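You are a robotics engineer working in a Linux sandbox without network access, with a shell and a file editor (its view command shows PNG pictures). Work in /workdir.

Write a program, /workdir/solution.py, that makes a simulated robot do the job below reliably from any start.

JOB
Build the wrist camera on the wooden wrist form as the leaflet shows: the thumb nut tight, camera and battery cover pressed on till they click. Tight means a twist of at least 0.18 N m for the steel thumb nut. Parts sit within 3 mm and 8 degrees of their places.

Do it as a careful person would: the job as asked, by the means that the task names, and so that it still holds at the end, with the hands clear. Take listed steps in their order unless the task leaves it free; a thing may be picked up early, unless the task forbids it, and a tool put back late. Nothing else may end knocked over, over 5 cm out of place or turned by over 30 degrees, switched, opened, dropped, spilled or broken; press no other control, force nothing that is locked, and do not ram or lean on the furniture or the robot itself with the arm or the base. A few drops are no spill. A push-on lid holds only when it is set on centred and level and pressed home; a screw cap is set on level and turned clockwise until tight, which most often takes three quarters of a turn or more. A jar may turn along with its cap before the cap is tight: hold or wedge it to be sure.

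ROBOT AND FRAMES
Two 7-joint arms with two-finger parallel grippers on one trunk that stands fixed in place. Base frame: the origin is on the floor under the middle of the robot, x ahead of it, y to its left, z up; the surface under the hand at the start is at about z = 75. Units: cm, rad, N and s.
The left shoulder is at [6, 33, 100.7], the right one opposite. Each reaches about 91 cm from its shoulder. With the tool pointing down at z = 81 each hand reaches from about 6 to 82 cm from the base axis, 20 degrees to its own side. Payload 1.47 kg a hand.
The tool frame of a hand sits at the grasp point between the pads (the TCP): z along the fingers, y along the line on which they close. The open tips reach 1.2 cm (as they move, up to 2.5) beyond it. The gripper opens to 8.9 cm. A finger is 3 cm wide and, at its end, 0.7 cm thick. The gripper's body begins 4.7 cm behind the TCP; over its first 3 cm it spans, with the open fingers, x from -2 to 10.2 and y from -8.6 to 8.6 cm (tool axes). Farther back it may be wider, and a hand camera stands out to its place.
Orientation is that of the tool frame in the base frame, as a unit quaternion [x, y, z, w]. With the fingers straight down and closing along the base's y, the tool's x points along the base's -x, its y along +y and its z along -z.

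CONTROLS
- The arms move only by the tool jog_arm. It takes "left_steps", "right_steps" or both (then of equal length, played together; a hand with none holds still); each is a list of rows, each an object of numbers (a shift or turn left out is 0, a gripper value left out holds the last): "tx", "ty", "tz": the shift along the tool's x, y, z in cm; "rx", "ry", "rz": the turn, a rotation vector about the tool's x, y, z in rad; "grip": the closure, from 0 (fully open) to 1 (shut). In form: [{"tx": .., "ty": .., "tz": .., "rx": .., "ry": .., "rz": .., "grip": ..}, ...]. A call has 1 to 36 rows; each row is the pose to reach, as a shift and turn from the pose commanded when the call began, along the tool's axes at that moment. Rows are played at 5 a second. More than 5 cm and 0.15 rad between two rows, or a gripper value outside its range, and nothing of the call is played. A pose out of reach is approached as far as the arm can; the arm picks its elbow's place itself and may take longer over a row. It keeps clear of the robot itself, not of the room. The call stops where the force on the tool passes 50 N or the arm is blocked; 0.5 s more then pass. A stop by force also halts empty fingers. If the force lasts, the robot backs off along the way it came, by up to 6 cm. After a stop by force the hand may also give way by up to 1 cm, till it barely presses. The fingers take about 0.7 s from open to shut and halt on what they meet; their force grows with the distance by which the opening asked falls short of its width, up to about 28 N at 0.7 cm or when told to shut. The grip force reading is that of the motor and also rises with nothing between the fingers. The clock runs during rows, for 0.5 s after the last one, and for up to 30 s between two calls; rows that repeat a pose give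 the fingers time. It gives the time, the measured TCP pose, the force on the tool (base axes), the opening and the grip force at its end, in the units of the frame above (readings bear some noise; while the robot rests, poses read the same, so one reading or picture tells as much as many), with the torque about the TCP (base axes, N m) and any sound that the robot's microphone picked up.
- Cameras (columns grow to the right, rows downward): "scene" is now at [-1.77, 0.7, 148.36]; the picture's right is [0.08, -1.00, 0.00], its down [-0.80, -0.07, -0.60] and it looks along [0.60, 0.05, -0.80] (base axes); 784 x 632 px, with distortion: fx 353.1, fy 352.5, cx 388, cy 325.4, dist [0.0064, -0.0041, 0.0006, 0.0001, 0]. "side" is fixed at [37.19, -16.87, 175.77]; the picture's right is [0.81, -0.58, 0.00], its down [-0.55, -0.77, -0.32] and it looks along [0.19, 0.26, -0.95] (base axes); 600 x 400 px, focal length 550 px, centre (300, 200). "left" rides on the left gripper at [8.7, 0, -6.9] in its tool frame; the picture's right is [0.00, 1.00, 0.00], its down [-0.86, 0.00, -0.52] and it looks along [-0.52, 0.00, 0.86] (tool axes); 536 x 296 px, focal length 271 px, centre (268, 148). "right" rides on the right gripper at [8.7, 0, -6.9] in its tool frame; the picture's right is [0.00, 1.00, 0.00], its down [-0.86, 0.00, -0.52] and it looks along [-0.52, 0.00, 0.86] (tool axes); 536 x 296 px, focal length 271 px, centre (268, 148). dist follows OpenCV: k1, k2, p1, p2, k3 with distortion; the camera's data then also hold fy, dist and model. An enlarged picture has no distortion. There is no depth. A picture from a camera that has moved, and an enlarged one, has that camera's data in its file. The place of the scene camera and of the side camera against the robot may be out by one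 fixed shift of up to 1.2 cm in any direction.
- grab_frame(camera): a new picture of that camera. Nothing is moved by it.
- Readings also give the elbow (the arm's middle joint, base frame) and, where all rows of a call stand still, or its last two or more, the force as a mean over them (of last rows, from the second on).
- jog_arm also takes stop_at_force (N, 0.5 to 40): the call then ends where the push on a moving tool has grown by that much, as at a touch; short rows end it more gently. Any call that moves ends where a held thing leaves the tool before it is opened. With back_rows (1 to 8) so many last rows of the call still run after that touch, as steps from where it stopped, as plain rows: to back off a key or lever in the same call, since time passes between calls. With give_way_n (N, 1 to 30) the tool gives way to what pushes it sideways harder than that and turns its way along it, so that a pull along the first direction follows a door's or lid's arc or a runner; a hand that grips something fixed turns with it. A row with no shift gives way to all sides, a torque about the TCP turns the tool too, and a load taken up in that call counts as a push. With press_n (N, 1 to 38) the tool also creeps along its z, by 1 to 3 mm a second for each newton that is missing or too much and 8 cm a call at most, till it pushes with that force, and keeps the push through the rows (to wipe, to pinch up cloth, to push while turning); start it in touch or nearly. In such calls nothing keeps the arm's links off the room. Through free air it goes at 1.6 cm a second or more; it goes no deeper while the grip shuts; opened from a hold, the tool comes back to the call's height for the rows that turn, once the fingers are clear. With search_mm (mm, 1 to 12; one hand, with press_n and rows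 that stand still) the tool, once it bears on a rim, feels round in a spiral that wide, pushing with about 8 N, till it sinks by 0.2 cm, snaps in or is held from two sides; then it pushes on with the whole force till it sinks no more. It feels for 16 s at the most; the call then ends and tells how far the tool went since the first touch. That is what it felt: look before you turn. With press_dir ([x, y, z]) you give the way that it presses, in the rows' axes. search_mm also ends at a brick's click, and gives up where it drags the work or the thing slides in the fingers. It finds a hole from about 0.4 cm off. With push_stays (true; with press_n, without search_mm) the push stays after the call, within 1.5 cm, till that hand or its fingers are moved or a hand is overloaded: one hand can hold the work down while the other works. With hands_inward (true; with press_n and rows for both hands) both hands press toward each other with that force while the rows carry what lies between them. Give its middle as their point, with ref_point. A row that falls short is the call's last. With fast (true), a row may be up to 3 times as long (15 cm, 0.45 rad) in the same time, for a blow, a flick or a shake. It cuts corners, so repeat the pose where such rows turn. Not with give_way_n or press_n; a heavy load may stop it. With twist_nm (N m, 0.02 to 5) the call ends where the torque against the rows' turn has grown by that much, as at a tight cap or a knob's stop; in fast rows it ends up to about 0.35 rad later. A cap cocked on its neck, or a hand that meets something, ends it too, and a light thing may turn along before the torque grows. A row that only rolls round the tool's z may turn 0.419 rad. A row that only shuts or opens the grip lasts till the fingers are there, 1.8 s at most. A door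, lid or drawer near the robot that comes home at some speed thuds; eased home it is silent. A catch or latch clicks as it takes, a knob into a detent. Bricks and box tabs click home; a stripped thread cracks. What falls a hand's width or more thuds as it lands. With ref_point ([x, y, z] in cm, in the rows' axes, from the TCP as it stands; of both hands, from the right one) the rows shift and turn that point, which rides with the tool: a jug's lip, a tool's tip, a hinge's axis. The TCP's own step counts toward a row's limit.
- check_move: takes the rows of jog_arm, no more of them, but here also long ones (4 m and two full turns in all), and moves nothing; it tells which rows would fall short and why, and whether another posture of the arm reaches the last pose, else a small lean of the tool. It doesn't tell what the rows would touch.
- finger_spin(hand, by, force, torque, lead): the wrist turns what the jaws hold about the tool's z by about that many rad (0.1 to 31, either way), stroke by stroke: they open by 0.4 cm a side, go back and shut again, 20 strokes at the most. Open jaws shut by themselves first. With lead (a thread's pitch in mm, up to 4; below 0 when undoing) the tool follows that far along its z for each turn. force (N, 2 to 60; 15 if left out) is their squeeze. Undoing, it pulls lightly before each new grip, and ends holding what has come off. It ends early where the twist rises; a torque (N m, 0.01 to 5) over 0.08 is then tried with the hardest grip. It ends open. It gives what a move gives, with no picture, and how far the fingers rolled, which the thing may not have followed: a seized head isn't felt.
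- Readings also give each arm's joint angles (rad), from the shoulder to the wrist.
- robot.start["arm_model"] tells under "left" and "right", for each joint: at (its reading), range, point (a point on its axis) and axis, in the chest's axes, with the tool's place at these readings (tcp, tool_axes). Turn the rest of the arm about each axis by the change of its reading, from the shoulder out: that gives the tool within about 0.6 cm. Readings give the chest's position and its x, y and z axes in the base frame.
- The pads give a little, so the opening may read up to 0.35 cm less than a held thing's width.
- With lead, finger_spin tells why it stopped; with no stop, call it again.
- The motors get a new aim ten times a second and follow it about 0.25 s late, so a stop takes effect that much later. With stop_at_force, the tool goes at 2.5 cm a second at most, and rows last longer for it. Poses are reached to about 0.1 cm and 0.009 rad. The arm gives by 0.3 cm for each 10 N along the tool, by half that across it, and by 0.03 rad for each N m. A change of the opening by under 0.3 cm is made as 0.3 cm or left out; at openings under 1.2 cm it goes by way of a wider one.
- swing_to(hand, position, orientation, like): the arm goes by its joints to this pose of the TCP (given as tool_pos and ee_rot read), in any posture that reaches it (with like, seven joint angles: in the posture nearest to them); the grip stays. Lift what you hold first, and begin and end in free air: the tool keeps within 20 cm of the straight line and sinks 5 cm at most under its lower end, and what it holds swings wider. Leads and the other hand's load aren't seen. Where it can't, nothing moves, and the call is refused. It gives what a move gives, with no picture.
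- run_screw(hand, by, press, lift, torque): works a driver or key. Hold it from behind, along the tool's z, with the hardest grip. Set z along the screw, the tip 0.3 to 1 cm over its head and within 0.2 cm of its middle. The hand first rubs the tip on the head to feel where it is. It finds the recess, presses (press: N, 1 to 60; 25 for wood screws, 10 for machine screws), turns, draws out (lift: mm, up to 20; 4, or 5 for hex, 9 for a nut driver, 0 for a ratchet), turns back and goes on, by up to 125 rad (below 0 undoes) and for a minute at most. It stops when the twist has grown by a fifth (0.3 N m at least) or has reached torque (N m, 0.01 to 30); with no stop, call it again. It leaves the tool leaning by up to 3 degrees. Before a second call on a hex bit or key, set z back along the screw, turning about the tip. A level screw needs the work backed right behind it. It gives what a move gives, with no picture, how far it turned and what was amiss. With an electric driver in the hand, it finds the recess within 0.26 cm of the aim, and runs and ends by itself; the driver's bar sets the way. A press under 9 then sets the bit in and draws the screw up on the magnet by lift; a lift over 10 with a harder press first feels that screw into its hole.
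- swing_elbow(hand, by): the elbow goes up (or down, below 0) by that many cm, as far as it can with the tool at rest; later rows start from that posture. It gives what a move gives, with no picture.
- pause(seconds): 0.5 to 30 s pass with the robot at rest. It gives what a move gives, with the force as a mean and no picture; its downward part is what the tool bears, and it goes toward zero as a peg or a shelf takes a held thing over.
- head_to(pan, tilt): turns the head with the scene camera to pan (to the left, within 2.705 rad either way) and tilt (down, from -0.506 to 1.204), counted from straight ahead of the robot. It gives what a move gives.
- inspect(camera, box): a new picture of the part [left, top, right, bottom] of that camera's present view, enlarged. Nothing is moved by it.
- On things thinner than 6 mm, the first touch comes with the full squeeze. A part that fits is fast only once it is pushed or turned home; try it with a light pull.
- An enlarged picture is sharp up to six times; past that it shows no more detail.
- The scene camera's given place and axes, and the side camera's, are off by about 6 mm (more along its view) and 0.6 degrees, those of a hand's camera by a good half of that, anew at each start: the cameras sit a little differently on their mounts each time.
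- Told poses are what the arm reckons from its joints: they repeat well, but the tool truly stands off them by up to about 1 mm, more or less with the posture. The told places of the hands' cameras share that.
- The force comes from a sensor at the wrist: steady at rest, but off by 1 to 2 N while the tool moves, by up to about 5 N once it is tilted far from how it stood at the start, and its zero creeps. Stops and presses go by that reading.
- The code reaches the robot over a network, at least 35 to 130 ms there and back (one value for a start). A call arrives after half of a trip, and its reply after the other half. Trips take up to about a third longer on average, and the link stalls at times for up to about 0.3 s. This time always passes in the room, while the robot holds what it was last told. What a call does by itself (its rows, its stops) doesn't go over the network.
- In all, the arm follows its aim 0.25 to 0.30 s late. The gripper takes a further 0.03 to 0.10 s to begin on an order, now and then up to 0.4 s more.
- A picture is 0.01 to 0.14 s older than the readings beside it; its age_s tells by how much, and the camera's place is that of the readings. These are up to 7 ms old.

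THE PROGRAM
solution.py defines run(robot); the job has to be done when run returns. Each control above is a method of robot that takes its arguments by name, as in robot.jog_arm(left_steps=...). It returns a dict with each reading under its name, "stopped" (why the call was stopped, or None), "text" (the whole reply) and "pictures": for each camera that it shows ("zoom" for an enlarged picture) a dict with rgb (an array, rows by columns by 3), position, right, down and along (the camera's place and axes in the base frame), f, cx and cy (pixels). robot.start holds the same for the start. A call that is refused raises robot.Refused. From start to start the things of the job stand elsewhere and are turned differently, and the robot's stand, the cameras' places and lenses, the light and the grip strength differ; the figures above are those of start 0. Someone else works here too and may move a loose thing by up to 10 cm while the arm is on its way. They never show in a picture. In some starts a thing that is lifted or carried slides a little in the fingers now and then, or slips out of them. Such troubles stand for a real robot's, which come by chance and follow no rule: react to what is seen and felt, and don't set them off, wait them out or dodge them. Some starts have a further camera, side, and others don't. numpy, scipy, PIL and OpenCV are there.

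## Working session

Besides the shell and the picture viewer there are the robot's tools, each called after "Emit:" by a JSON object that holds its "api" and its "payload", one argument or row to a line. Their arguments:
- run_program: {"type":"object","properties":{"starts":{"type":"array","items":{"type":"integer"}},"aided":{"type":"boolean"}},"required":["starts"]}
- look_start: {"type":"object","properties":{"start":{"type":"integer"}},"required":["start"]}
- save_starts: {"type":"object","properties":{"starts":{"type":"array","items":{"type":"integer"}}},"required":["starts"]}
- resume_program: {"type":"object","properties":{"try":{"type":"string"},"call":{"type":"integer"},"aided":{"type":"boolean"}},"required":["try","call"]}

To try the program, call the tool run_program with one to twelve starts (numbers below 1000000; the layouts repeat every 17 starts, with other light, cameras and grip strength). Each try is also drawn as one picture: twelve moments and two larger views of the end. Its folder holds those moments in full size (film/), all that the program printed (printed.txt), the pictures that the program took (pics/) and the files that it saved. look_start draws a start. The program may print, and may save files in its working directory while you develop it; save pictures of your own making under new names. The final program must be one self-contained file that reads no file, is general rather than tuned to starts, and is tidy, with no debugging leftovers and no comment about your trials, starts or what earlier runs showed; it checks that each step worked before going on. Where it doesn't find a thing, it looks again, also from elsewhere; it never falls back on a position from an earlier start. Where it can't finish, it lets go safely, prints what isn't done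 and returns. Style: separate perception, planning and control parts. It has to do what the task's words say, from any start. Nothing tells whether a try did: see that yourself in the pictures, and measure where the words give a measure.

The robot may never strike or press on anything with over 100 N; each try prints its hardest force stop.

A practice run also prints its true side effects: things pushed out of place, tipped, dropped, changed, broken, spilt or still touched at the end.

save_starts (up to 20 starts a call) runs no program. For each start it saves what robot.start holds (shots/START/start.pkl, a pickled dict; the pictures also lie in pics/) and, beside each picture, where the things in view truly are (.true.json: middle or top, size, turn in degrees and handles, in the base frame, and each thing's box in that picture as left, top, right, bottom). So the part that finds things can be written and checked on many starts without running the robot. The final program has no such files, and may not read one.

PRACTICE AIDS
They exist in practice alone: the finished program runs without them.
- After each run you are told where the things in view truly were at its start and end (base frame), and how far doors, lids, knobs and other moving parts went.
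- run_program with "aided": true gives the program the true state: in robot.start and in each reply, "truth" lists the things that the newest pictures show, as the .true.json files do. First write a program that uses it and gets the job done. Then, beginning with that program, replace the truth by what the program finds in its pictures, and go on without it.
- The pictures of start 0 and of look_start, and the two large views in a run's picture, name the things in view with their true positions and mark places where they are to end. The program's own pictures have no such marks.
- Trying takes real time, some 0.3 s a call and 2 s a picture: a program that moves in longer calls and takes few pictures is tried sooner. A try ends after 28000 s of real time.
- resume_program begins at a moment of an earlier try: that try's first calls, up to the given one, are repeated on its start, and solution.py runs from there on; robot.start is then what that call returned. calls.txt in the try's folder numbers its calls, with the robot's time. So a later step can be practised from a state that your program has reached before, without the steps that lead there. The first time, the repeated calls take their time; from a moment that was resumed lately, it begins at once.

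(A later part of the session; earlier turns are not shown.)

```bash
cd /workdir/dev; cat src/10_geometry.py src/20_models.py
```

```text
"""Build the wrist camera on the wooden wrist form.

Parts of this file: geometry, shapes of the things, perception, planning, control, the job.
Lengths are in cm and angles in rad; a pose is a 4x4 matrix in the base frame unless named otherwise.
"""
from dataclasses import dataclass, replace
from functools import cached_property, lru_cache
from itertools import islice, product

import cv2
import numpy as np
from scipy.optimize import least_squares
from scipy.spatial import ConvexHull
from scipy.spatial.transform import Rotation

# ======================================================================================
# Geometry
# ======================================================================================

TABLE = 75.0
HANDS = ("left", "right")
UP = np.array([0.0, 0.0, 1.0])


def frame(rotation=None, position=(0, 0, 0)):
    pose = np.eye(4)
    if rotation is not None:
        pose[:3, :3] = rotation
    pose[:3, 3] = position
    return pose


def shift(x=0.0, y=0.0, z=0.0):
    return frame(None, (x, y, z))


def twist(vector):
    """The pose with this shift and rotation vector."""
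    return frame(Rotation.from_rotvec(vector[3:]).as_matrix(), vector[:3])


def untwist(pose):
    return np.r_[pose[:3, 3], Rotation.from_matrix(pose[:3, :3]).as_rotvec()]


def upright(x, y, z, yaw):
    return twist([x, y, z, 0, 0, yaw])


def downward(x, y, z, yaw):
    """A tool pose with the fingers straight down; at yaw 0 its camera looks away from the robot."""
    return upright(x, y, z, yaw) @ frame(np.diag([-1.0, 1.0, -1.0]))


def inverse(pose):
    return frame(pose[:3, :3].T, -pose[:3, :3].T @ pose[:3, 3])


def carry(pose, points):
    return np.asarray(points, float) @ pose[:3, :3].T + pose[:3, 3]


def turned_about(pose, point, rotation_vector):
    """The pose, turned about an axis of the base frame through the point."""
    return shift(*point) @ twist(np.r_[0, 0, 0, rotation_vector]) @ shift(*-np.asarray(point)) @ pose


def heading(pose):
    return np.arctan2(pose[1, 0], pose[0, 0])


def tool_heading(pose):
    return np.arctan2(-pose[0, 1], pose[1, 1])


def tilt(pose):
    return np.arccos(min(1.0, abs(pose[2, 2])))


def wrap(angle, period=2 * np.pi):
    return (angle + period / 2) % period - period / 2


def unit(vectors):
    return vectors / np.maximum(np.linalg.norm(vectors, axis=-1, keepdims=True), 1e-12)


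def nearest_rotation(matrix):
    u, _, vt = np.linalg.svd(matrix)
    return u @ vt


# ======================================================================================
# Shapes of the things. Each has its origin under its middle (the bracket: under its middle
# hole; the form: under the middle of the wrist), with z up.
# ======================================================================================

def circle(centre, radius, count, axis=2):
    angles = np.arange(count) * 2 * np.pi / count
    points = np.insert(radius * np.c_[np.cos(angles), np.sin(angles)], axis, 0.0, axis=1)
    return points + centre


class Shape:
    """Convex solids, which hide things and get in the way, and the edges that show in a picture."""

    def __init__(self):
        self.solids = []
        self.lines = []

    def solid(self, corners):
        self.solids.append(np.array(corners, float))

    def block(self, xs, ys, zs):
        self.solid(list(product(xs, ys, zs)))

    def line(self, start, end, weight=1.0, radius=0.0):
        """An edge; with a radius, one flank of a round rod along this line."""
        self.lines.append(np.r_[start, end, radius, weight])

    def path(self, points, weight=1.0):
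        for start, end in zip(points, points[1:]):
            self.line(start, end, weight)

    def loop(self, points, weight=1.0):
        self.path([*points, points[0]], weight)

    def rectangle(self, xs, ys, z, weight=1.0):
        self.loop([(xs[i], ys[j], z) for i, j in ((0, 0), (1, 0), (1, 1), (0, 1))], weight)

    def box_edges(self, xs, ys, zs, weight=1.0):
        self.rectangle(xs, ys, zs[1], weight)
        self.rectangle(xs, ys, zs[0], weight / 2)
        for x, y in product(xs, ys):
            self.line((x, y, zs[0]), (x, y, zs[1]), weight)

    def box(self, xs, ys, zs, weight=1.0):
        self.block(xs, ys, zs)
        self.box_edges(xs, ys, zs, weight)

    def ring(self, centre, radius, count=16, axis=2, weight=1.0):
        self.loop(circle(centre, radius / np.cos(np.pi / count), count, axis), weight)

    def rod(self, start, end, radius, axis=2, weight=1.0):
        self.solid(np.r_[circle(start, radius * 0.97, 12, axis), circle(end, radius * 0.97, 12, axis)])
        self.line(start, end, weight, radius)
        self.line(start, end, weight, -radius)

    def finish(self, spacing=0.2):
        """Spread sample points along the edges and find the faces of the solids."""
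        self.faces = [np.unique(ConvexHull(s).equations.round(6), axis=0) for s in self.solids]
        self.corners = np.concatenate(self.solids)
        low, high = self.corners.min(0), self.corners.max(0)
        self.middle, self.size = (low + high) / 2, high - low
        self.radius = np.linalg.norm(self.corners - self.middle, axis=1).max()
        lines = np.array(self.lines).reshape(-1, 8)
        runs = lines[:, 3:6] - lines[:, :3]
        counts = np.maximum(1, np.round(np.linalg.norm(runs, axis=1) / spacing)).astype(int)
        which = np.repeat(np.arange(len(lines)), counts)
        along = np.concatenate([np.zeros(0)] + [(np.arange(n) + 0.5) / n for n in counts])
        self.points = lines[which, :3] + runs[which] * along[:, None]
        self.tangents = unit(runs[which])
        self.flanks, self.weights = lines[which, 6], lines[which, 7]
        return self

    def include(self, other, pose):
        self.solids += [carry(pose, solid) for solid in other.solids]
        self.lines += [np.r_[carry(pose, line[:3]), carry(pose, line[3:6]), line[6:]] for line in other.lines]

    def gap(self, points):
        """How far each point is outside the shape (a lower bound; below 0 inside)."""
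        return np.min([(points @ f[:, :3].T + f[:, 3]).max(1) for f in self.faces], axis=0)

    def hides(self, points, eye, margin=-0.02):
        """Which points the shape, grown by the margin, hides from the eye."""
        hidden = np.zeros(len(points), bool)
        for faces in self.faces:
            height = points @ faces[:, :3].T + faces[:, 3] - margin
            rate = (eye - points) @ faces[:, :3].T
            crossing = -height / np.where(np.abs(rate) < 1e-9, 1e-9, rate)
            enter = np.where(rate < -1e-9, crossing, 0).max(1).clip(0)
            leave = np.where(rate < -1e-9, 1, crossing).min(1).clip(None, 1)
            hidden |= enter < leave
        return hidden


def both(half):
    return -half, half


def form_shape():
    shape = Shape()
    shape.box(both(6.0), (-11.0, 5.0), (0, 0.97))
    for x, y in product(both(5.0), (-10.0, 4.0)):
        shape.ring((x, y, 1.12), 0.34, 12, weight=2.0)
    shape.box(both(2.79), (-8.58, -5.83), (0.97, 6.07))
    wrist = [(-2.58, 0.97), (-2.58, 4.1), (-1.42, 5.48), (1.42, 5.48), (2.58, 4.1), (2.58, 0.97)]
    shape.solid([(x, y, z) for x in both(5.5) for y, z in wrist])
    for x in both(5.5):
        shape.path([(x, y, z) for y, z in wrist[1:5]])
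    for y, z in wrist[1:5]:
        shape.line((-5.5, y, z), (5.5, y, z), 0.5)
    rib = [(-2.88, 0.97), (-2.88, 4.2), (-1.55, 5.78), (1.55, 5.78), (2.88, 4.2), (2.88, 0.97)]
    for side in (-1, 1):
        shape.solid([(side * x, y, z) for x in (2.35, 2.86) for y, z in rib])
        for x in (2.35, 2.86):
            shape.path([(side * x, y, z) for y, z in rib[1:5]], 0.5)
    return shape.finish(0.3)


def cuff_shape():
    shape = Shape()
    ends = both(2.19)
    shape.block(both(1.89), ends, (3.45, 3.9))
    shape.rectangle(both(1.89), ends, 3.9)
    for side in (-1, 1):
        shape.block((side * 2.7, side * 3.0), ends, (0, 2.06))
        slope = ((3.0, 2.06), (1.85, 3.55), (1.55, 3.4), (2.7, 1.95))
        shape.solid([(side * x, y, z) for y in ends for x, z in slope])
        shape.line((side * 3.0, ends[0], 2.06), (side * 3.0, ends[1], 2.06))
        shape.line((side * 3.0, ends[0], 0), (side * 3.0, ends[1], 0), 0.5)
        for y in ends:
            shape.path([(side * 3.0, y, 0), (side * 3.0, y, 2.06), (side * 1.88, y, 3.55)])
        shape.rod((0, side * 1.4, 3.9), (0, side * 1.4, 5.0), 0.2)
    shape.rod((0, 0, 3.9), (0, 0, 8.7), 0.285)
    shape.ring((0, 0, 8.8), 0.23, 8)
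    return shape.finish()


def holes(shape, z):
    shape.ring((0, 0, z), 0.37, weight=1.5)
    for y in both(1.4):
        shape.ring((0, y, z), 0.277, 12, weight=1.5)


def bracket_shape():
    shape = Shape()
    tip, near, far, tongue, half, floor, top, wall = -2.0, 4.85, 9.54, 2.1, 3.84, 0.5, 1.7, 0.2
    notch = near + 1.15, far - 1.15
    shape.block((tip, near), both(tongue), (0, floor))
    shape.block((near, far), both(half), (0, floor))
    shape.block((near, near + wall), both(half), (0, top))
    shape.block((far - wall, far), both(half), (0, top))
    shape.block((near, far), (half - wall, half), (0, top))
    shape.block((near, notch[0]), (-half, wall - half), (0, top))
    shape.block((notch[1], far), (-half, wall - half), (0, top))
    outline = [(near, -tongue), (tip, -tongue), (tip, tongue), (near, tongue),
               (near, half), (far, half), (far, -half), (near, -half)]
    shape.path([(x, y, floor) for x, y in outline[:4]])
    shape.loop([(x, y, 0) for x, y in outline], 0.5)
    holes(shape, floor)
    for inset, z, weight in ((0, top, 1.0), (wall, top, 0.7), (wall, floor, 0.5)):
        x0, x1, y = near + inset, far - inset, half - inset
        shape.path([(notch[0], -y, z), (x0, -y, z), (x0, y, z), (x1, y, z), (x1, -y, z), (notch[1], -y, z)], weight)
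    for x, y in product((near, far), both(half)):
        shape.line((x, y, 0), (x, y, top))
    for x in notch:
        shape.path([(x, -half, floor), (x, -half, top), (x, wall - half, top), (x, wall - half, floor)])
    shape.line((notch[0], -half, floor), (notch[1], -half, floor))
    return shape.finish()


def upright_square(half, low, high):
    return (-half, low), (half, low), (half, high), (-half, high)


def marker_shape():
    shape = Shape()
    shape.box(both(2.2), both(2.2), (0, 3.2))
    holes(shape, 3.2)
    tag = upright_square(1.167, 0.39, 2.725)
    for side in both(2.205):
        shape.loop([(side, u, z) for u, z in tag])
        shape.loop([(u, side, z) for u, z in tag])
    return shape.finish()


def nut_shape():
    shape = Shape()
    shape.solid(np.r_[circle((0, 0, 0), 1.38, 16), circle((0, 0, 1.36), 1.38, 16), circle((0, 0, 1.5), 1.27, 16)])
    shape.ring((0, 0, 1.5), 0.33, 16, weight=2.0)
    shape.ring((0, 0, 1.5), 1.293, 40)
    shape.ring((0, 0, 0.05), 1.37, 32, weight=0.2)
    return shape.finish()


BODY_FRONT = np.array(list(product(np.linspace(-1.7, 1.7, 25), [-3.49], np.linspace(0.4, 2.9, 19))))


def body_shape():
    shape = Shape()
    xs, ys, well_x, well_y, rim_x, rim_y = both(2.0), both(3.49), 1.44, 2.24, 1.65, 2.45
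    shape.block(xs, ys, (0, 1.6))
    shape.box_edges(xs, ys, (0, 3.2))
    for side in (-1, 1):
        shape.block((side * well_x, side * 2.0), ys, (0, 3.2))
        shape.block(xs, (side * well_y, side * 3.49), (0, 3.2))
        shape.block((side * well_x, side * rim_x), both(rim_y), (0, 3.5))
        shape.block(both(rim_x), (side * well_y, side * rim_y), (0, 3.5))
        shape.loop([(side * 2.005, y, z) for y, z in upright_square(0.852, 1.2, 2.81)])
        shape.rectangle((side * 0.285, side * 0.715), both(0.315), 1.62)
    shape.rectangle(both(well_x), both(well_y), 3.5)
    shape.rectangle(both(rim_x), both(rim_y), 3.5, 0.5)
    shape.rod((0, -3.49, 1.5), (0, -4.16, 1.5), 0.95, axis=1)
    shape.ring((0, -4.16, 1.5), 0.95, 20, axis=1)
    return shape.finish()


def battery_shape():
    shape = Shape()
    shape.box(both(1.3), both(2.1), (0, 2.7))
    return shape.finish()


def cover_shape():
    shape = Shape()
    shape.box(both(1.99), both(2.79), (0, 1.56))
    for half in (1.497, 1.169):
        shape.rectangle(both(half), both(half), 1.61, 1.5)
    return shape.finish()


OPENING = 8.88
PAD_HALF_WIDTH = 1.5
CAMERA_MOUNT = frame(nearest_rotation(np.array([[0, -0.8551, -0.5184], [1, 0, 0], [0, -0.5184, 0.8551]])),
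                     (8.65, 0, -6.87))


def tip_depth(opening):
    """How far the finger tips reach beyond the TCP; they swing on parallel links."""
    return np.sqrt(5.5 ** 2 - (opening / 2 - 0.9) ** 2) - 2.98


def finger_solids(opening):
    tip, inner, solids = tip_depth(opening), opening / 2, []
    pad = [(inner, tip), (inner + 0.72, tip), (inner + 1.3, tip - 1.2), (inner + 1.3, tip - 4.2), (inner, tip - 4.2)]
    elbow = min(inner + 5.0, 8.7), -3.3 - 0.36 * opening
    knuckle = [(inner, tip - 4.2), (inner + 1.3, tip - 3.8), (inner + 2.2, tip - 4.4), elbow, (elbow[0], -9), (0, -9)]
    for side, outline in product((-1, 1), (pad, knuckle)):
        solids.append([(x, side * y, z) for x in both(PAD_HALF_WIDTH) for y, z in outline])
    return solids


@lru_cache(maxsize=None)
def fingers_shape(opening):
    shape = Shape()
    for corners in finger_solids(opening):
        shape.solid(corners)
    return shape.finish()


@lru_cache(maxsize=None)
def hand_points(opening):
    """Points all over the lower side of the gripper and its camera, in the tool frame."""
    points = []
    for corners in np.array(finger_solids(opening)[0::2]), np.array(finger_solids(opening)[1::2]):
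        for outline in corners[:, :corners.shape[1] // 2]:
            edge = np.concatenate([np.linspace(a, b, 5) for a, b in zip(outline, outline[1:])])
            points += [edge + (x, 0, 0) for x in np.linspace(0, 2 * PAD_HALF_WIDTH, 6)]
    slabs = ((both(2.1), both(5.4), -4.7), (both(4.0), both(5.6), -7.7), ((4, 10.3), both(1.8), -5.8),
             (both(5.0), both(6.0), -14.0))
    for xs, ys, z in slabs:
        points.append(list(product(np.linspace(*xs, 8), np.linspace(*ys, 13), [z])))
    return np.concatenate(points)


@dataclass(frozen=True)
class Grip:
    """Where the pads take a part: their middle (x, y), the height of the tips, the width held, the room
    left on each side on the way in, and the tool's headings against the part (at 0 it closes along y)."""
    x: float
    y: float
    tips: float
    width: float
    room: float
    headings: tuple
    for_fitting: bool = True

    @property
    def opening(self):
        return min(OPENING, self.width + 2 * self.room)


@dataclass(frozen=True)
class Tint:
    """A colour against that of the table, as ranges of log(red/green), log(blue/green) and log(green)."""
    red: tuple
    blue: tuple
    light: tuple


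@dataclass(frozen=True, eq=False)
class Thing:
    """`period` is the turn after which it looks the same; `spot` is a level patch of it (x, y, z, radius)
    that shows its tint. A part's `seat` is its pose on its `base`, `entry` how far above the seat it first meets
    what it goes onto, and `rest` how far above the seat it stays until it is screwed or pressed home."""
    name: str
    shape: Shape
    period: float
    tint: Tint
    spot: tuple
    grips: tuple = ()
    base: "Thing" = None
    seat: np.ndarray = None
    entry: float = 0.0
    rest: float = 0.0

    def like(self, pose, model):
        """Of the poses in which it looks as in this one, the one turned most nearly like the model."""
        turn = heading(inverse(pose) @ model)
        return pose @ upright(0, 0, 0, turn - wrap(turn, self.period) if self.period else turn)


def greyish(darkest, lightest):
    return Tint((-0.26, -0.03), (0.19, 0.55), (darkest, lightest))


WOOD = Tint((-0.07, 0.09), (-0.16, 0.17), (-1.0, 0.7))
PAPER = greyish(-0.35, 1.0)
ALONG_Y, ALONG_X = (0, np.pi), both(np.pi / 2)
ANY_WAY = tuple(np.arange(12) * np.pi / 6)
FULL_TURN = 2 * np.pi

FORM = Thing("wrist form", form_shape(), FULL_TURN, Tint((0.1, 0.45), (-0.35, 0.25), (-2.2, 0.2)), (0, -3, 2.5, 5.5))
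CUFF = Thing("wrist cuff", cuff_shape(), np.pi, greyish(-1.3, 0.45), (0, 0, 3.5, 2.0),
             (Grip(0, 0, 5.35, 0.57, 1.3, ANY_WAY),),
             FORM, upright(0, 0, 2.17, np.pi / 2), 3.6)
BRACKET = Thing("camera bracket", bracket_shape(), FULL_TURN, Tint((0.33, 0.9), (-0.7, 0.1), (-1.6, 0.4)),
                (4.9, 0, 0.6, 3.2),
                (Grip(7.195, 0, 0.65, 4.69, 0.6, ALONG_X), Grip(7.195, 3.74, 0.65, 0.2, 0.8, ALONG_Y, False)),
                CUFF, upright(0, 0, 4.0, np.pi), 4.8)
MARKER = Thing("marker block", marker_shape(), np.pi, greyish(-0.6, 1.0), (0, 0, 3.2, 2.0),
               (Grip(0, 0, 1.2, 4.4, 0.6, ALONG_X + ALONG_Y),),
               CUFF, shift(z=4.5), 4.3)
NUT = Thing("thumb nut", nut_shape(), 0.0, greyish(-1.0, 1.0), (0, 0, 1.5, 1.1),
            (Grip(0, 0, 0.3, 2.76, 0.6, ANY_WAY),),
            CUFF, shift(z=7.7), 1.1, 0.62)
BODY = Thing("camera body", body_shape(), FULL_TURN, greyish(-3.0, -0.35), (0, 0, 2.5, 2.0),
             (Grip(0, 0, 1.6, 4.0, 0.6, ALONG_X), Grip(0, -0.335, 0.8, 7.65, 0.6, ALONG_Y, False)),
             BRACKET, shift(7.195, 0, 0.5), 1.2, 0.12)
BATTERY = Thing("battery", battery_shape(), np.pi, Tint((-1.2, -0.3), (0.5, 1.3), (-1.6, 0.5)), (0, 0, 2.4, 1.2),
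                (Grip(0, 0, 2.0, 2.6, 0.6, ALONG_X), Grip(0, 0, 2.0, 4.2, 0.6, ALONG_Y)),
                BODY, shift(z=1.6), 1.9)
COVER = Thing("battery cover", cover_shape(), np.pi, greyish(-3.0, 1.0), (0, 0, 1.5, 2.0),
              (Grip(0, 0, 0.4, 4.0, 0.6, ALONG_X), Grip(0, 0, 0.4, 5.6, 0.6, ALONG_Y)),
              BODY, shift(z=3.2), 1.1, 0.2)
PARTS = (CUFF, BRACKET, MARKER, NUT, BODY, BATTERY, COVER)
THREAD_LEAD = 0.1 / FULL_TURN
```

```bash
cd /workdir/dev; cat src/30_perception.py
```

```text
# ======================================================================================
# Perception: pictures in, poses out. Nothing here moves the robot.
# ======================================================================================

def told_camera(picture):
    axes = np.c_[picture["right"], picture["down"], picture["along"]]
    return frame(nearest_rotation(axes), picture["position"])


class Camera:
    """What has been learnt about a hand's camera: how it sits on its mount and how it shows the table."""

    def __init__(self):
        self.correction = np.eye(4)
        self.calibrated = False
        self.table_colour = None

    def learn_table(self, view):
        colours = view.colours[:view.height * 3 // 5].reshape(-1, 3)
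        self.table_colour = np.median(colours[(colours[:, 1] < -0.12) & (colours[:, 0] < 0.3)], axis=0)


class View:
    """One picture of a hand's camera, with the pose of the tool and the opening of the fingers."""

    def __init__(self, picture, camera, opening):
        self.rgb, self.camera = picture["rgb"], camera
        self.height, self.width = self.rgb.shape[:2]
        self.focal = picture["f"]
        self.centre = np.array([picture["cx"], picture["cy"]]) - 0.5
        self.told = told_camera(picture)
        self.tool = self.told @ inverse(CAMERA_MOUNT)
        self.blockers = [(fingers_shape(round(opening, 1)), self.tool)]

    @property
    def pose(self):
        return self.told @ self.camera.correction

    def project(self, points):
        local = carry(inverse(self.pose), points)
        return self.centre + self.focal * local[..., :2] / local[..., 2:].clip(1e-3)

    def scale(self, point):
        """Pixels per cm at the point."""
        return self.focal / max(1.0, carry(inverse(self.pose), point)[2])

    def shows(self, points, others=()):
        """Which points are in the picture and not behind the fingers or the other (shape, pose) pairs."""
        pixels = self.project(points)
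        shown = ((pixels > 3) & (pixels < (self.width - 4, self.height - 4))).all(1)
        eye = self.pose[:3, 3]
        for group, margin in ((self.blockers, 0.12), (others, -0.02)):
            for shape, pose in group:
                back = inverse(pose)
                local, local_eye = carry(back, points), carry(back, eye)
                near = np.linalg.norm(np.cross(unit(local_eye - local), shape.middle - local), axis=1) < shape.radius + 0.2
                near &= shown
                shown[near] = ~shape.hides(local[near], local_eye, margin)
        return shown

    @cached_property
    def logs(self):
        """The picture on a log scale, so that dark edges count too: lightly and more strongly smoothed."""
        logs = np.log(self.rgb.astype(np.float32) + 25)
        return [cv2.GaussianBlur(logs, (0, 0), blur) for blur in (0.7, 1.4)]

    @cached_property
    def colours(self):
        red, green, blue = cv2.split(np.log(cv2.GaussianBlur(self.rgb.astype(np.float32), (0, 0), 0.9) + 8))
        return np.dstack([red - green, blue - green, green])

    def tinted(self, tint):
        low, high = np.array([tint.red, tint.blue, tint.light]).T + self.camera.table_colour
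        return ((self.colours > low) & (self.colours < high)).all(2)

    @cached_property
    def ridges(self):
        """Thin edges: their strength from 0 to 1 and the direction across them, in eighths of a half turn."""
        across = cv2.Sobel(self.logs[0], cv2.CV_32F, 1, 0) / 8
        down = cv2.Sobel(self.logs[0], cv2.CV_32F, 0, 1) / 8
        xx, yy, xy = (across * across).sum(2), (down * down).sum(2), (across * down).sum(2)
        angle = 0.5 * np.arctan2(2 * xy, xx - yy)
        power = xx + yy
        columns, rows = np.meshgrid(np.arange(self.width, dtype=np.float32), np.arange(self.height, dtype=np.float32))
        for side in (-1, 1):
            beside = cv2.remap(xx + yy, columns + side * np.cos(angle), rows + side * np.sin(angle), cv2.INTER_LINEAR)
            power = np.where(power >= beside, power, 0)
        return power / (power + 0.06 ** 2), angle * 8 / np.pi

    def edge_maps(self, slack):
        """For each of eight directions, how near a pixel is to an edge that runs that way."""
        strength, direction = self.ridges
        maps = []
        for index in range(8):
            edges = ((strength > 0.4) & (np.abs(wrap(direction - index, 8)) < 0.95)).astype(np.uint8)
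            distance = cv2.distanceTransform(1 - edges, cv2.DIST_L2, 3)
            maps.append(np.exp(-0.5 * (distance.clip(0, 10 * slack) / slack) ** 2))
        return np.array(maps)


def visible_edges(view, shape, pose, others=()):
    """The shape's edge points that the view shows: places, pixels, directions in the picture and weights."""
    points, tangents = carry(pose, shape.points), shape.tangents @ pose[:3, :3].T
    points = points + shape.flanks[:, None] * unit(np.cross(tangents, points - view.pose[:3, 3]))
    shown = view.shows(points, [(shape, pose), *others])
    points, tangents, weights = points[shown], tangents[shown], shape.weights[shown]
    pixels = view.project(points)
    runs = (view.project(points + 0.01 * tangents) - pixels) / 0.01
    lengths = np.linalg.norm(runs, axis=1) / view.scale(carry(pose, shape.middle))
    return points, pixels, unit(runs), weights * lengths.clip(0, 1)


@dataclass
class Matches:
    """Model points, each with the plane through the camera and the picture's edge next to it."""
    points: np.ndarray
    normals: np.ndarray
    misses: np.ndarray
    weights: np.ndarray
    strengths: np.ndarray

    def trust(self, reach):
        return self.weights * self.strengths / (1 + (self.misses / (0.35 * reach)) ** 2) / 0.12 ** 2

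    def slopes(self, origin):
        """How the misses change as the points shift and turn about the origin."""
        return np.c_[self.normals, np.cross(self.points - origin, self.normals)]


def match_edges(view, shape, pose, reach, others=()):
    """Look for the picture's edges within `reach` cm across the shape's edges."""
    points, pixels, along, weights = visible_edges(view, shape, pose, others)
    if not len(points):
        return Matches(points, points, weights, weights, weights)
    across = along[:, ::-1] * (-1, 1)
    scale = view.scale(carry(pose, shape.middle))
    span = max(2.5, reach * scale)
    step = max(0.5, span / 20)
    offsets = np.arange(-int(span / step) - 2, int(span / step) + 3) * step
    spread = np.linspace(-1, 1, 5) * max(1.5, 0.07 * scale)
    grid = (pixels[:, None, None] + offsets[:, None, None] * across[:, None, None]
            + spread[:, None] * along[:, None, None]).astype(np.float32)
    profiles = cv2.remap(view.logs[int(step > 0.9)], grid.reshape(len(points), -1, 2), None, cv2.INTER_LINEAR,
                         borderMode=cv2.BORDER_REPLICATE).reshape(len(points), len(offsets), -1, 3).mean(2)
    slope = np.linalg.norm(profiles[:, 2:] - profiles[:, :-2], axis=2) / (2 * step)
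    before, middle, after = slope[:, :-2], slope[:, 1:-1], slope[:, 2:]
    peaks = np.where((middle >= before) & (middle > after), middle, 0)
    strengths = peaks ** 2 / (peaks ** 2 + 0.04 ** 2)
    offsets = offsets[2:-2]
    column = (strengths * peaks ** 0.25 * np.exp(-2 * (offsets / span) ** 2)).argmax(1)
    best = np.arange(len(points)), column
    curvature = np.minimum(before[best] - 2 * middle[best] + after[best], -1e-9)
    found = offsets[column] + step * np.clip(0.5 * (before[best] - after[best]) / curvature, -0.5, 0.5)
    edge = pixels + found[:, None] * across - view.centre
    normals = unit(np.c_[across, -(across * edge).sum(1) / view.focal]) @ view.pose[:3, :3].T
    misses = ((points - view.pose[:3, 3]) * normals).sum(1)
    return Matches(points, normals, misses, weights, strengths[best])


@dataclass
class Fit:
    """`support` is the share of the shape's visible edges that the pictures bear out; `seen` is their amount."""
    pose: np.ndarray
    support: float
    seen: float


CONVINCING = 0.5
FIXED = 1e-5
ON_TABLE = (2.0, 2.0, 0.01, FIXED, FIXED, 1.0)
ROUGHLY_ON_TABLE = (2.0, 2.0, 0.5, 0.01, 0.01, 1.0)
ANYHOW = (0.5, 0.5, 0.5, 0.1, 0.1, 0.2)
COARSE_TO_FINE = (0.5, 0.35, 0.25, 0.18, 0.12, 0.1, 0.1)
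FINE = (0.2, 0.15, 0.1, 0.1)


def fit_pose(shape, guess, views, others=(), leeway=ON_TABLE, reaches=COARSE_TO_FINE, axes=np.eye(3)):
    """Move the shape till its edges lie on those of the pictures. `leeway` is how far the guess may be
    off in shifts along and turns about the axes."""
    axes = np.kron(np.eye(2), axes)
    pose, moved, prior = guess, np.zeros(6), axes @ np.diag(np.array(leeway) ** -2.0) @ axes.T
    for reach in reaches:
        origin = carry(pose, shape.middle)
        normal, pull = prior.copy(), prior @ moved
        for view in views:
            matches = match_edges(view, shape, pose, reach, others)
            slopes = matches.slopes(origin)
            weighted = slopes.T * matches.trust(reach)
            normal += weighted @ slopes
            pull += weighted @ matches.misses
        step = -np.linalg.solve(normal, pull)
        moved += step
        pose = shift(*step[:3]) @ turned_about(pose, origin, step[3:])
    return Fit(pose, *edge_support(shape, pose, views, others))


def fit_assembly(poses, views, others):
    """Refit the form and the parts on it: first as one piece, then each part in its own level plane."""
    whole, back = Shape(), inverse(poses[FORM])
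    for thing, pose in poses.items():
        whole.include(thing.shape, back @ pose)
    fit = fit_pose(whole.finish(), poses[FORM], views, others, (0.2, 0.2, 0.08, FIXED, FIXED, 0.01), (0.3, *FINE))
    poses = {thing: fit.pose @ back @ pose for thing, pose in poses.items()}
    fits = {FORM: fit}
    for part in list(poses)[1:]:
        around = [(thing.shape, pose) for thing, pose in poses.items() if thing is not part]
        fits[part] = fit_pose(part.shape, poses[part], views, [*around, *others],
                              (0.05, 0.05, FIXED, FIXED, FIXED, 0.02), FINE)
    return fits


def fit_held(shape, guess, view):
    """The pose of a thing between the pads. It may have slid down since the guess. One picture hardly tells a
    slide across from that, so such a slide or a turn is believed only where it fits much better."""
    closing, middle = view.tool[:3, 1], carry(guess, shape.middle)
    axes = nearest_rotation(np.c_[np.cross(closing, -UP), closing, -UP])

    def best(starts, leeway_across):
        poses = [shift(*axes @ (across, 0, down)) @ turned_about(guess, middle, closing * turn)
                 for across, down, turn in starts]
        leeway = (leeway_across, 0.03, 0.3, 0.005, 0.005, 0.02)
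        fits = [fit_pose(shape, pose, [view], (), leeway, (0.3, 0.2, 0.12, 0.1), axes) for pose in poses]
        return max(fits, key=lambda fit: fit.support)

    sunk = best([(0, down, 0) for down in (0, 0.3, 0.6, 0.9, -0.3)], 0.003)
    if sunk.support > 0.75:
        return sunk
    askew = best(product((0, -0.4, 0.4), (0, 0.35, 0.7), (0, -0.08, 0.08, -0.2, 0.2)), 0.3)
    return askew if askew.support > sunk.support + 0.2 else sunk


def edge_support(shape, pose, views, others, tolerance=0.05):
    borne = seen = 0.0
    for view in views:
        slack = max(tolerance, 0.6 / view.scale(pose[:3, 3]))
        matches = match_edges(view, shape, pose, 2 * slack, others)
        borne += np.sum(matches.weights * matches.strengths * np.exp(-0.5 * (matches.misses / slack) ** 2))
        seen += matches.weights.sum()
    return borne / max(seen, 1e-6), seen / shape.weights.sum()


def sweep(thing, view, place, radius, others=(), keep=3):
    """The best few upright poses that put the thing's spot within the radius of the place."""
    spot = np.array(thing.spot[:3])
    step = max(0.25, radius / 7)
    shifts = np.array([(x, y, 0) for x, y in product(np.arange(-radius, radius + 0.01, step), repeat=2)])
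    centre = np.r_[place[:2], TABLE + spot[2]]
    slides = view.project(centre + shifts) - view.project(centre)
    maps = view.edge_maps(max(1.2, 0.8 * step * view.scale(centre)))
    count = max(1, int(thing.period * min(thing.shape.radius, 6.0) / 0.55))
    ranked = []
    for yaw in np.arange(count) * thing.period / count:
        pose = upright(*centre, yaw) @ shift(*-spot)
        _, pixels, along, weights = visible_edges(view, thing.shape, pose, others)
        if weights.sum() < 0.12 * thing.shape.weights.sum():
            continue
        direction = np.round(np.arctan2(along[:, 0], -along[:, 1]) * 8 / np.pi).astype(int) % 8
        at = np.round(pixels + slides[:, None]).astype(int).clip(0, (view.width - 1, view.height - 1))
        scores = maps[direction, at[..., 1], at[..., 0]] @ weights / weights.sum()
        ranked.append((scores.max(), yaw, shift(*shifts[scores.argmax()]) @ pose))
    chosen = []
    for _, yaw, pose in sorted(ranked, key=lambda entry: -entry[0]):
        if len(chosen) < keep and all(abs(wrap(yaw - other, thing.period)) > 0.4 for other, _ in chosen):
            chosen.append((yaw, pose))
    return [pose for _, pose in chosen]


def silhouette(view, shape, pose):
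    mask = np.zeros((view.height, view.width), np.uint8)
    for solid in shape.solids:
        pixels = view.project(carry(pose, solid)).clip(-5000, 5000)
        cv2.fillConvexPoly(mask, cv2.convexHull(np.round(pixels * 8).astype(np.int32)), 1, shift=3)
    return mask


def colour_support(thing, pose, view):
    """How well the thing's outline is filled with its tint and surrounded by something else."""
    mask = silhouette(view, thing.shape, pose)
    free = np.all([silhouette(view, *blocker) == 0 for blocker in view.blockers], axis=0)
    distance = cv2.distanceTransform(1 - mask, cv2.DIST_L2, 3) / view.scale(pose[:3, 3])
    tinted = view.tinted(thing.tint)
    inside, outside = tinted[(mask > 0) & free], tinted[(distance > 0.3) & (distance < 0.9) & free]
    return inside.sum() / max(1, len(inside)) - outside.sum() / max(1, len(outside))


def recognise(thing, place, view, radius, others=()):
    """The best upright fit of the thing near the place, after how convincing it is from 0 to 1.
    Until its camera is calibrated, a view may show the table nearer or farther than it is."""
    depths, leeway = ((0,), ON_TABLE) if view.camera.calibrated else ((0, -0.8, 0.8, -1.6, 1.6), ROUGHLY_ON_TABLE)
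    rated = [(0.0, None)]
    for guess, depth in product(sweep(thing, view, place, radius, others), depths):
        guess = shift(*depth * unit(guess[:3, 3] - view.pose[:3, 3])) @ guess
        fit = fit_pose(thing.shape, guess, [view], others, leeway, (0.6, 0.4, 0.25, 0.15, 0.1))
        colour = colour_support(thing, fit.pose, view)
        rated.append((fit.support * np.clip(colour / 0.5, 0, 1) * min(1.0, fit.seen / 0.3), fit.pose))
    return max(rated, key=lambda entry: entry[0])


MOUNT_LEEWAY = np.array([0.5, 0.5, 0.7, 0.008, 0.008, 0.008])


def reconcile(thing, pose, views):
    """The correction of the camera's seat that makes its views agree on a thing on the table, and that thing's pose."""
    sightings = [(view, *recognise(thing, carry(pose, thing.spot[:3]), view, 2.5)) for view in views]
    sightings = [(view.told, carry(inverse(view.pose) @ seen, thing.shape.corners[::4])) for view, rating, seen in sightings
                 if rating > CONVINCING and abs(wrap(heading(seen) - heading(pose))) < 0.3]

    def misses(values):
        corners = carry(upright(*values[6:8], TABLE, values[8]), thing.shape.corners[::4])
        gaps = [carry(told @ twist(values[:6]), seen) - corners for told, seen in sightings]
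        return np.r_[np.ravel(gaps), 0.3 * values[:6] / MOUNT_LEEWAY]

    values = least_squares(misses, np.r_[np.zeros(6), pose[:2, 3], heading(pose)], loss="soft_l1", f_scale=0.2).x
    return twist(values[:6]), upright(*values[6:8], TABLE, values[8])


def calibrate(camera, thing, pose, views):
    """Find the camera's true seat on its mount together with the pose of a thing seen from all sides."""
    camera.correction, pose = reconcile(thing, pose, views)
    prior = np.diag(np.r_[2.0, 2.0, 0.1, 1e-4, 1e-4, 1.0, MOUNT_LEEWAY] ** -2.0)
    moved = np.r_[np.zeros(6), untwist(camera.correction)]
    for reach in (0.4, 0.3, 0.2, 0.15, 0.12, 0.12, 0.12):
        origin = pose[:3, 3]
        normal, pull = prior.copy(), prior @ moved
        for view in views:
            matches = match_edges(view, thing.shape, pose, reach)
            of_camera = -matches.slopes(view.pose[:3, 3]) @ np.kron(np.eye(2), view.pose[:3, :3])
            slopes = np.c_[matches.slopes(origin), of_camera]
            weighted = slopes.T * matches.trust(reach)
            normal += weighted @ slopes
            pull += weighted @ matches.misses
        step = -np.linalg.solve(normal, pull)
        moved += step
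        pose = shift(*step[:3]) @ turned_about(pose, origin, step[3:6])
        camera.correction = camera.correction @ twist(step[6:])
    return Fit(pose, *edge_support(thing.shape, pose, views, ()))


def lens_evidence(pose, view, others):
    """Above 0 where the view shows something bright on the camera body's dark front, below 0 where that is plain."""
    facing = -unit(carry(inverse(pose), view.pose[:3, 3]) - BODY_FRONT.mean(0))[1]
    points = carry(pose, BODY_FRONT)
    columns, rows = view.project(points[view.shows(points, others)]).round().astype(int).T
    if facing < 0.05 or len(rows) < 0.6 * len(points):
        return 0.0
    dark, bright = np.percentile(view.colours[rows, columns, 2], (25, 95))
    return facing * (bright - dark - 0.58)


def right_way_round(thing, pose, view, others):
    """The pose, turned back to front if the view speaks for that, and whether the view settles it."""
    if thing is not BODY:
        return pose, True
    turned = pose @ upright(0, 0, 0, np.pi)
    evidence = lens_evidence(pose, view, others) - lens_evidence(turned, view, others)
    return turned if evidence < -0.03 else pose, abs(evidence) > 0.03


class TableMap:
    """Wide views laid out on the table as seen from above: where it is bare and where leaflets stand."""
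    CELL = 0.4
    XS, YS = np.arange(20, 100, CELL), np.arange(-50, 50, CELL)
    CELLS = np.stack(np.meshgrid(XS, YS, indexing="ij"), -1)

    def __init__(self):
        self.bare = np.zeros(self.CELLS.shape[:2], np.float32)
        self.paper = np.zeros_like(self.bare)
        self.leaflet_feet = np.full(len(self.YS), 1e3)

    def laid_out(self, view, tint, height):
        """For each cell at this height, whether the view shows it, and whether in the tint."""
        pixels = view.project(np.insert(self.CELLS, 2, TABLE + height, axis=2)).astype(np.float32)
        clear = 1 - cv2.dilate(silhouette(view, *view.blockers[0]), np.ones((21, 21), np.uint8))
        layers = np.dstack([clear, clear * view.tinted(tint)])
        return cv2.split(cv2.remap(layers, pixels, None, cv2.INTER_NEAREST).astype(np.float32))

    def disc(self, radius):
        size = 2 * int(radius / self.CELL) + 1
        return cv2.getStructuringElement(cv2.MORPH_ELLIPSE, (size, size))

    def add(self, view):
        self.bare = np.maximum(self.bare, self.laid_out(view, WOOD, 0)[1])
        self.paper = np.maximum(self.paper, self.laid_out(view, PAPER, 0)[1])
        paper = cv2.morphologyEx(self.paper * (1 - self.bare), cv2.MORPH_CLOSE, self.disc(0.8))
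        paper = cv2.morphologyEx(paper, cv2.MORPH_OPEN, np.ones((3, int(9 / self.CELL)), np.uint8))
        paper[self.XS < 65] = 0
        feet = np.where(paper.any(0), self.XS[paper.argmax(0)], 1e3).astype(np.float32)[None]
        feet = cv2.morphologyEx(feet, cv2.MORPH_OPEN, np.ones((1, int(14 / self.CELL)), np.uint8))
        self.leaflet_feet = cv2.erode(feet, np.ones((1, int(4 / self.CELL)), np.uint8))[0] - 1.0

    def leaflet_gap(self, points):
        """How far the points are in front of the leaflets, which lean back."""
        columns = np.searchsorted(self.YS, points[:, 1]).clip(0, len(self.YS) - 1)
        return self.leaflet_feet[columns] + 0.4 * (points[:, 2] - TABLE) - points[:, 0]

    def within(self, place, radius):
        return np.hypot(self.XS[:, None] - place[0], self.YS - place[1]) < radius

    def is_bare(self, place, radius):
        return self.bare[self.within(place, radius)].mean() > 0.97

    def mark_taken(self, place):
        self.bare[self.within(place, 3.0)] = 0

    def candidates(self, view, things):
        """Places where the view shows a patch of a thing's tint and size, each with the things it may be."""
        places = []
        for thing in things:
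            height, radius = thing.spot[2:]
            inner, outer = self.disc(radius).astype(np.float32), self.disc(radius * 1.5 + 2).astype(np.float32)
            shown, tinted = self.laid_out(view, thing.tint, height)
            tinted[self.XS[:, None] > self.leaflet_feet + 1.0 + height] = 0
            score = cv2.filter2D(tinted, -1, inner / inner.sum()) - 0.7 * cv2.filter2D(tinted, -1, outer / outer.sum())
            score[cv2.filter2D(shown, -1, inner / inner.sum()) < 0.8] = 0
            for _ in range(12):
                if score.max() < 0.3:
                    break
                place = peak = self.CELLS[np.unravel_index(score.argmax(), score.shape)]
                for _ in range(4):
                    place = self.CELLS[(tinted > 0) & self.within(place, 1.7 * radius)].mean(0)
                score[self.within(peak, radius + 1.5) | self.within(place, 1.7 * radius + 1.5)] = 0
                group = next((group for group in places if np.linalg.norm(group[0][1] - place) < 2.5), None)
                if group is None:
                    places.append(group := [])
                group.append((thing, place))
        return places


def assign(sightings, least):
    """From (rating, thing, pose) sightings the best pose of each thing, no two in one place."""
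    found, places = {}, []
    for rating, thing, pose in sorted(sightings, key=lambda entry: -entry[0]):
        if rating > least and thing not in found:
            place = carry(pose, thing.shape.middle)
            if all(np.linalg.norm((place - other)[:2]) > 3 for other in places):
                found[thing] = pose
                places.append(place)
    return found
```

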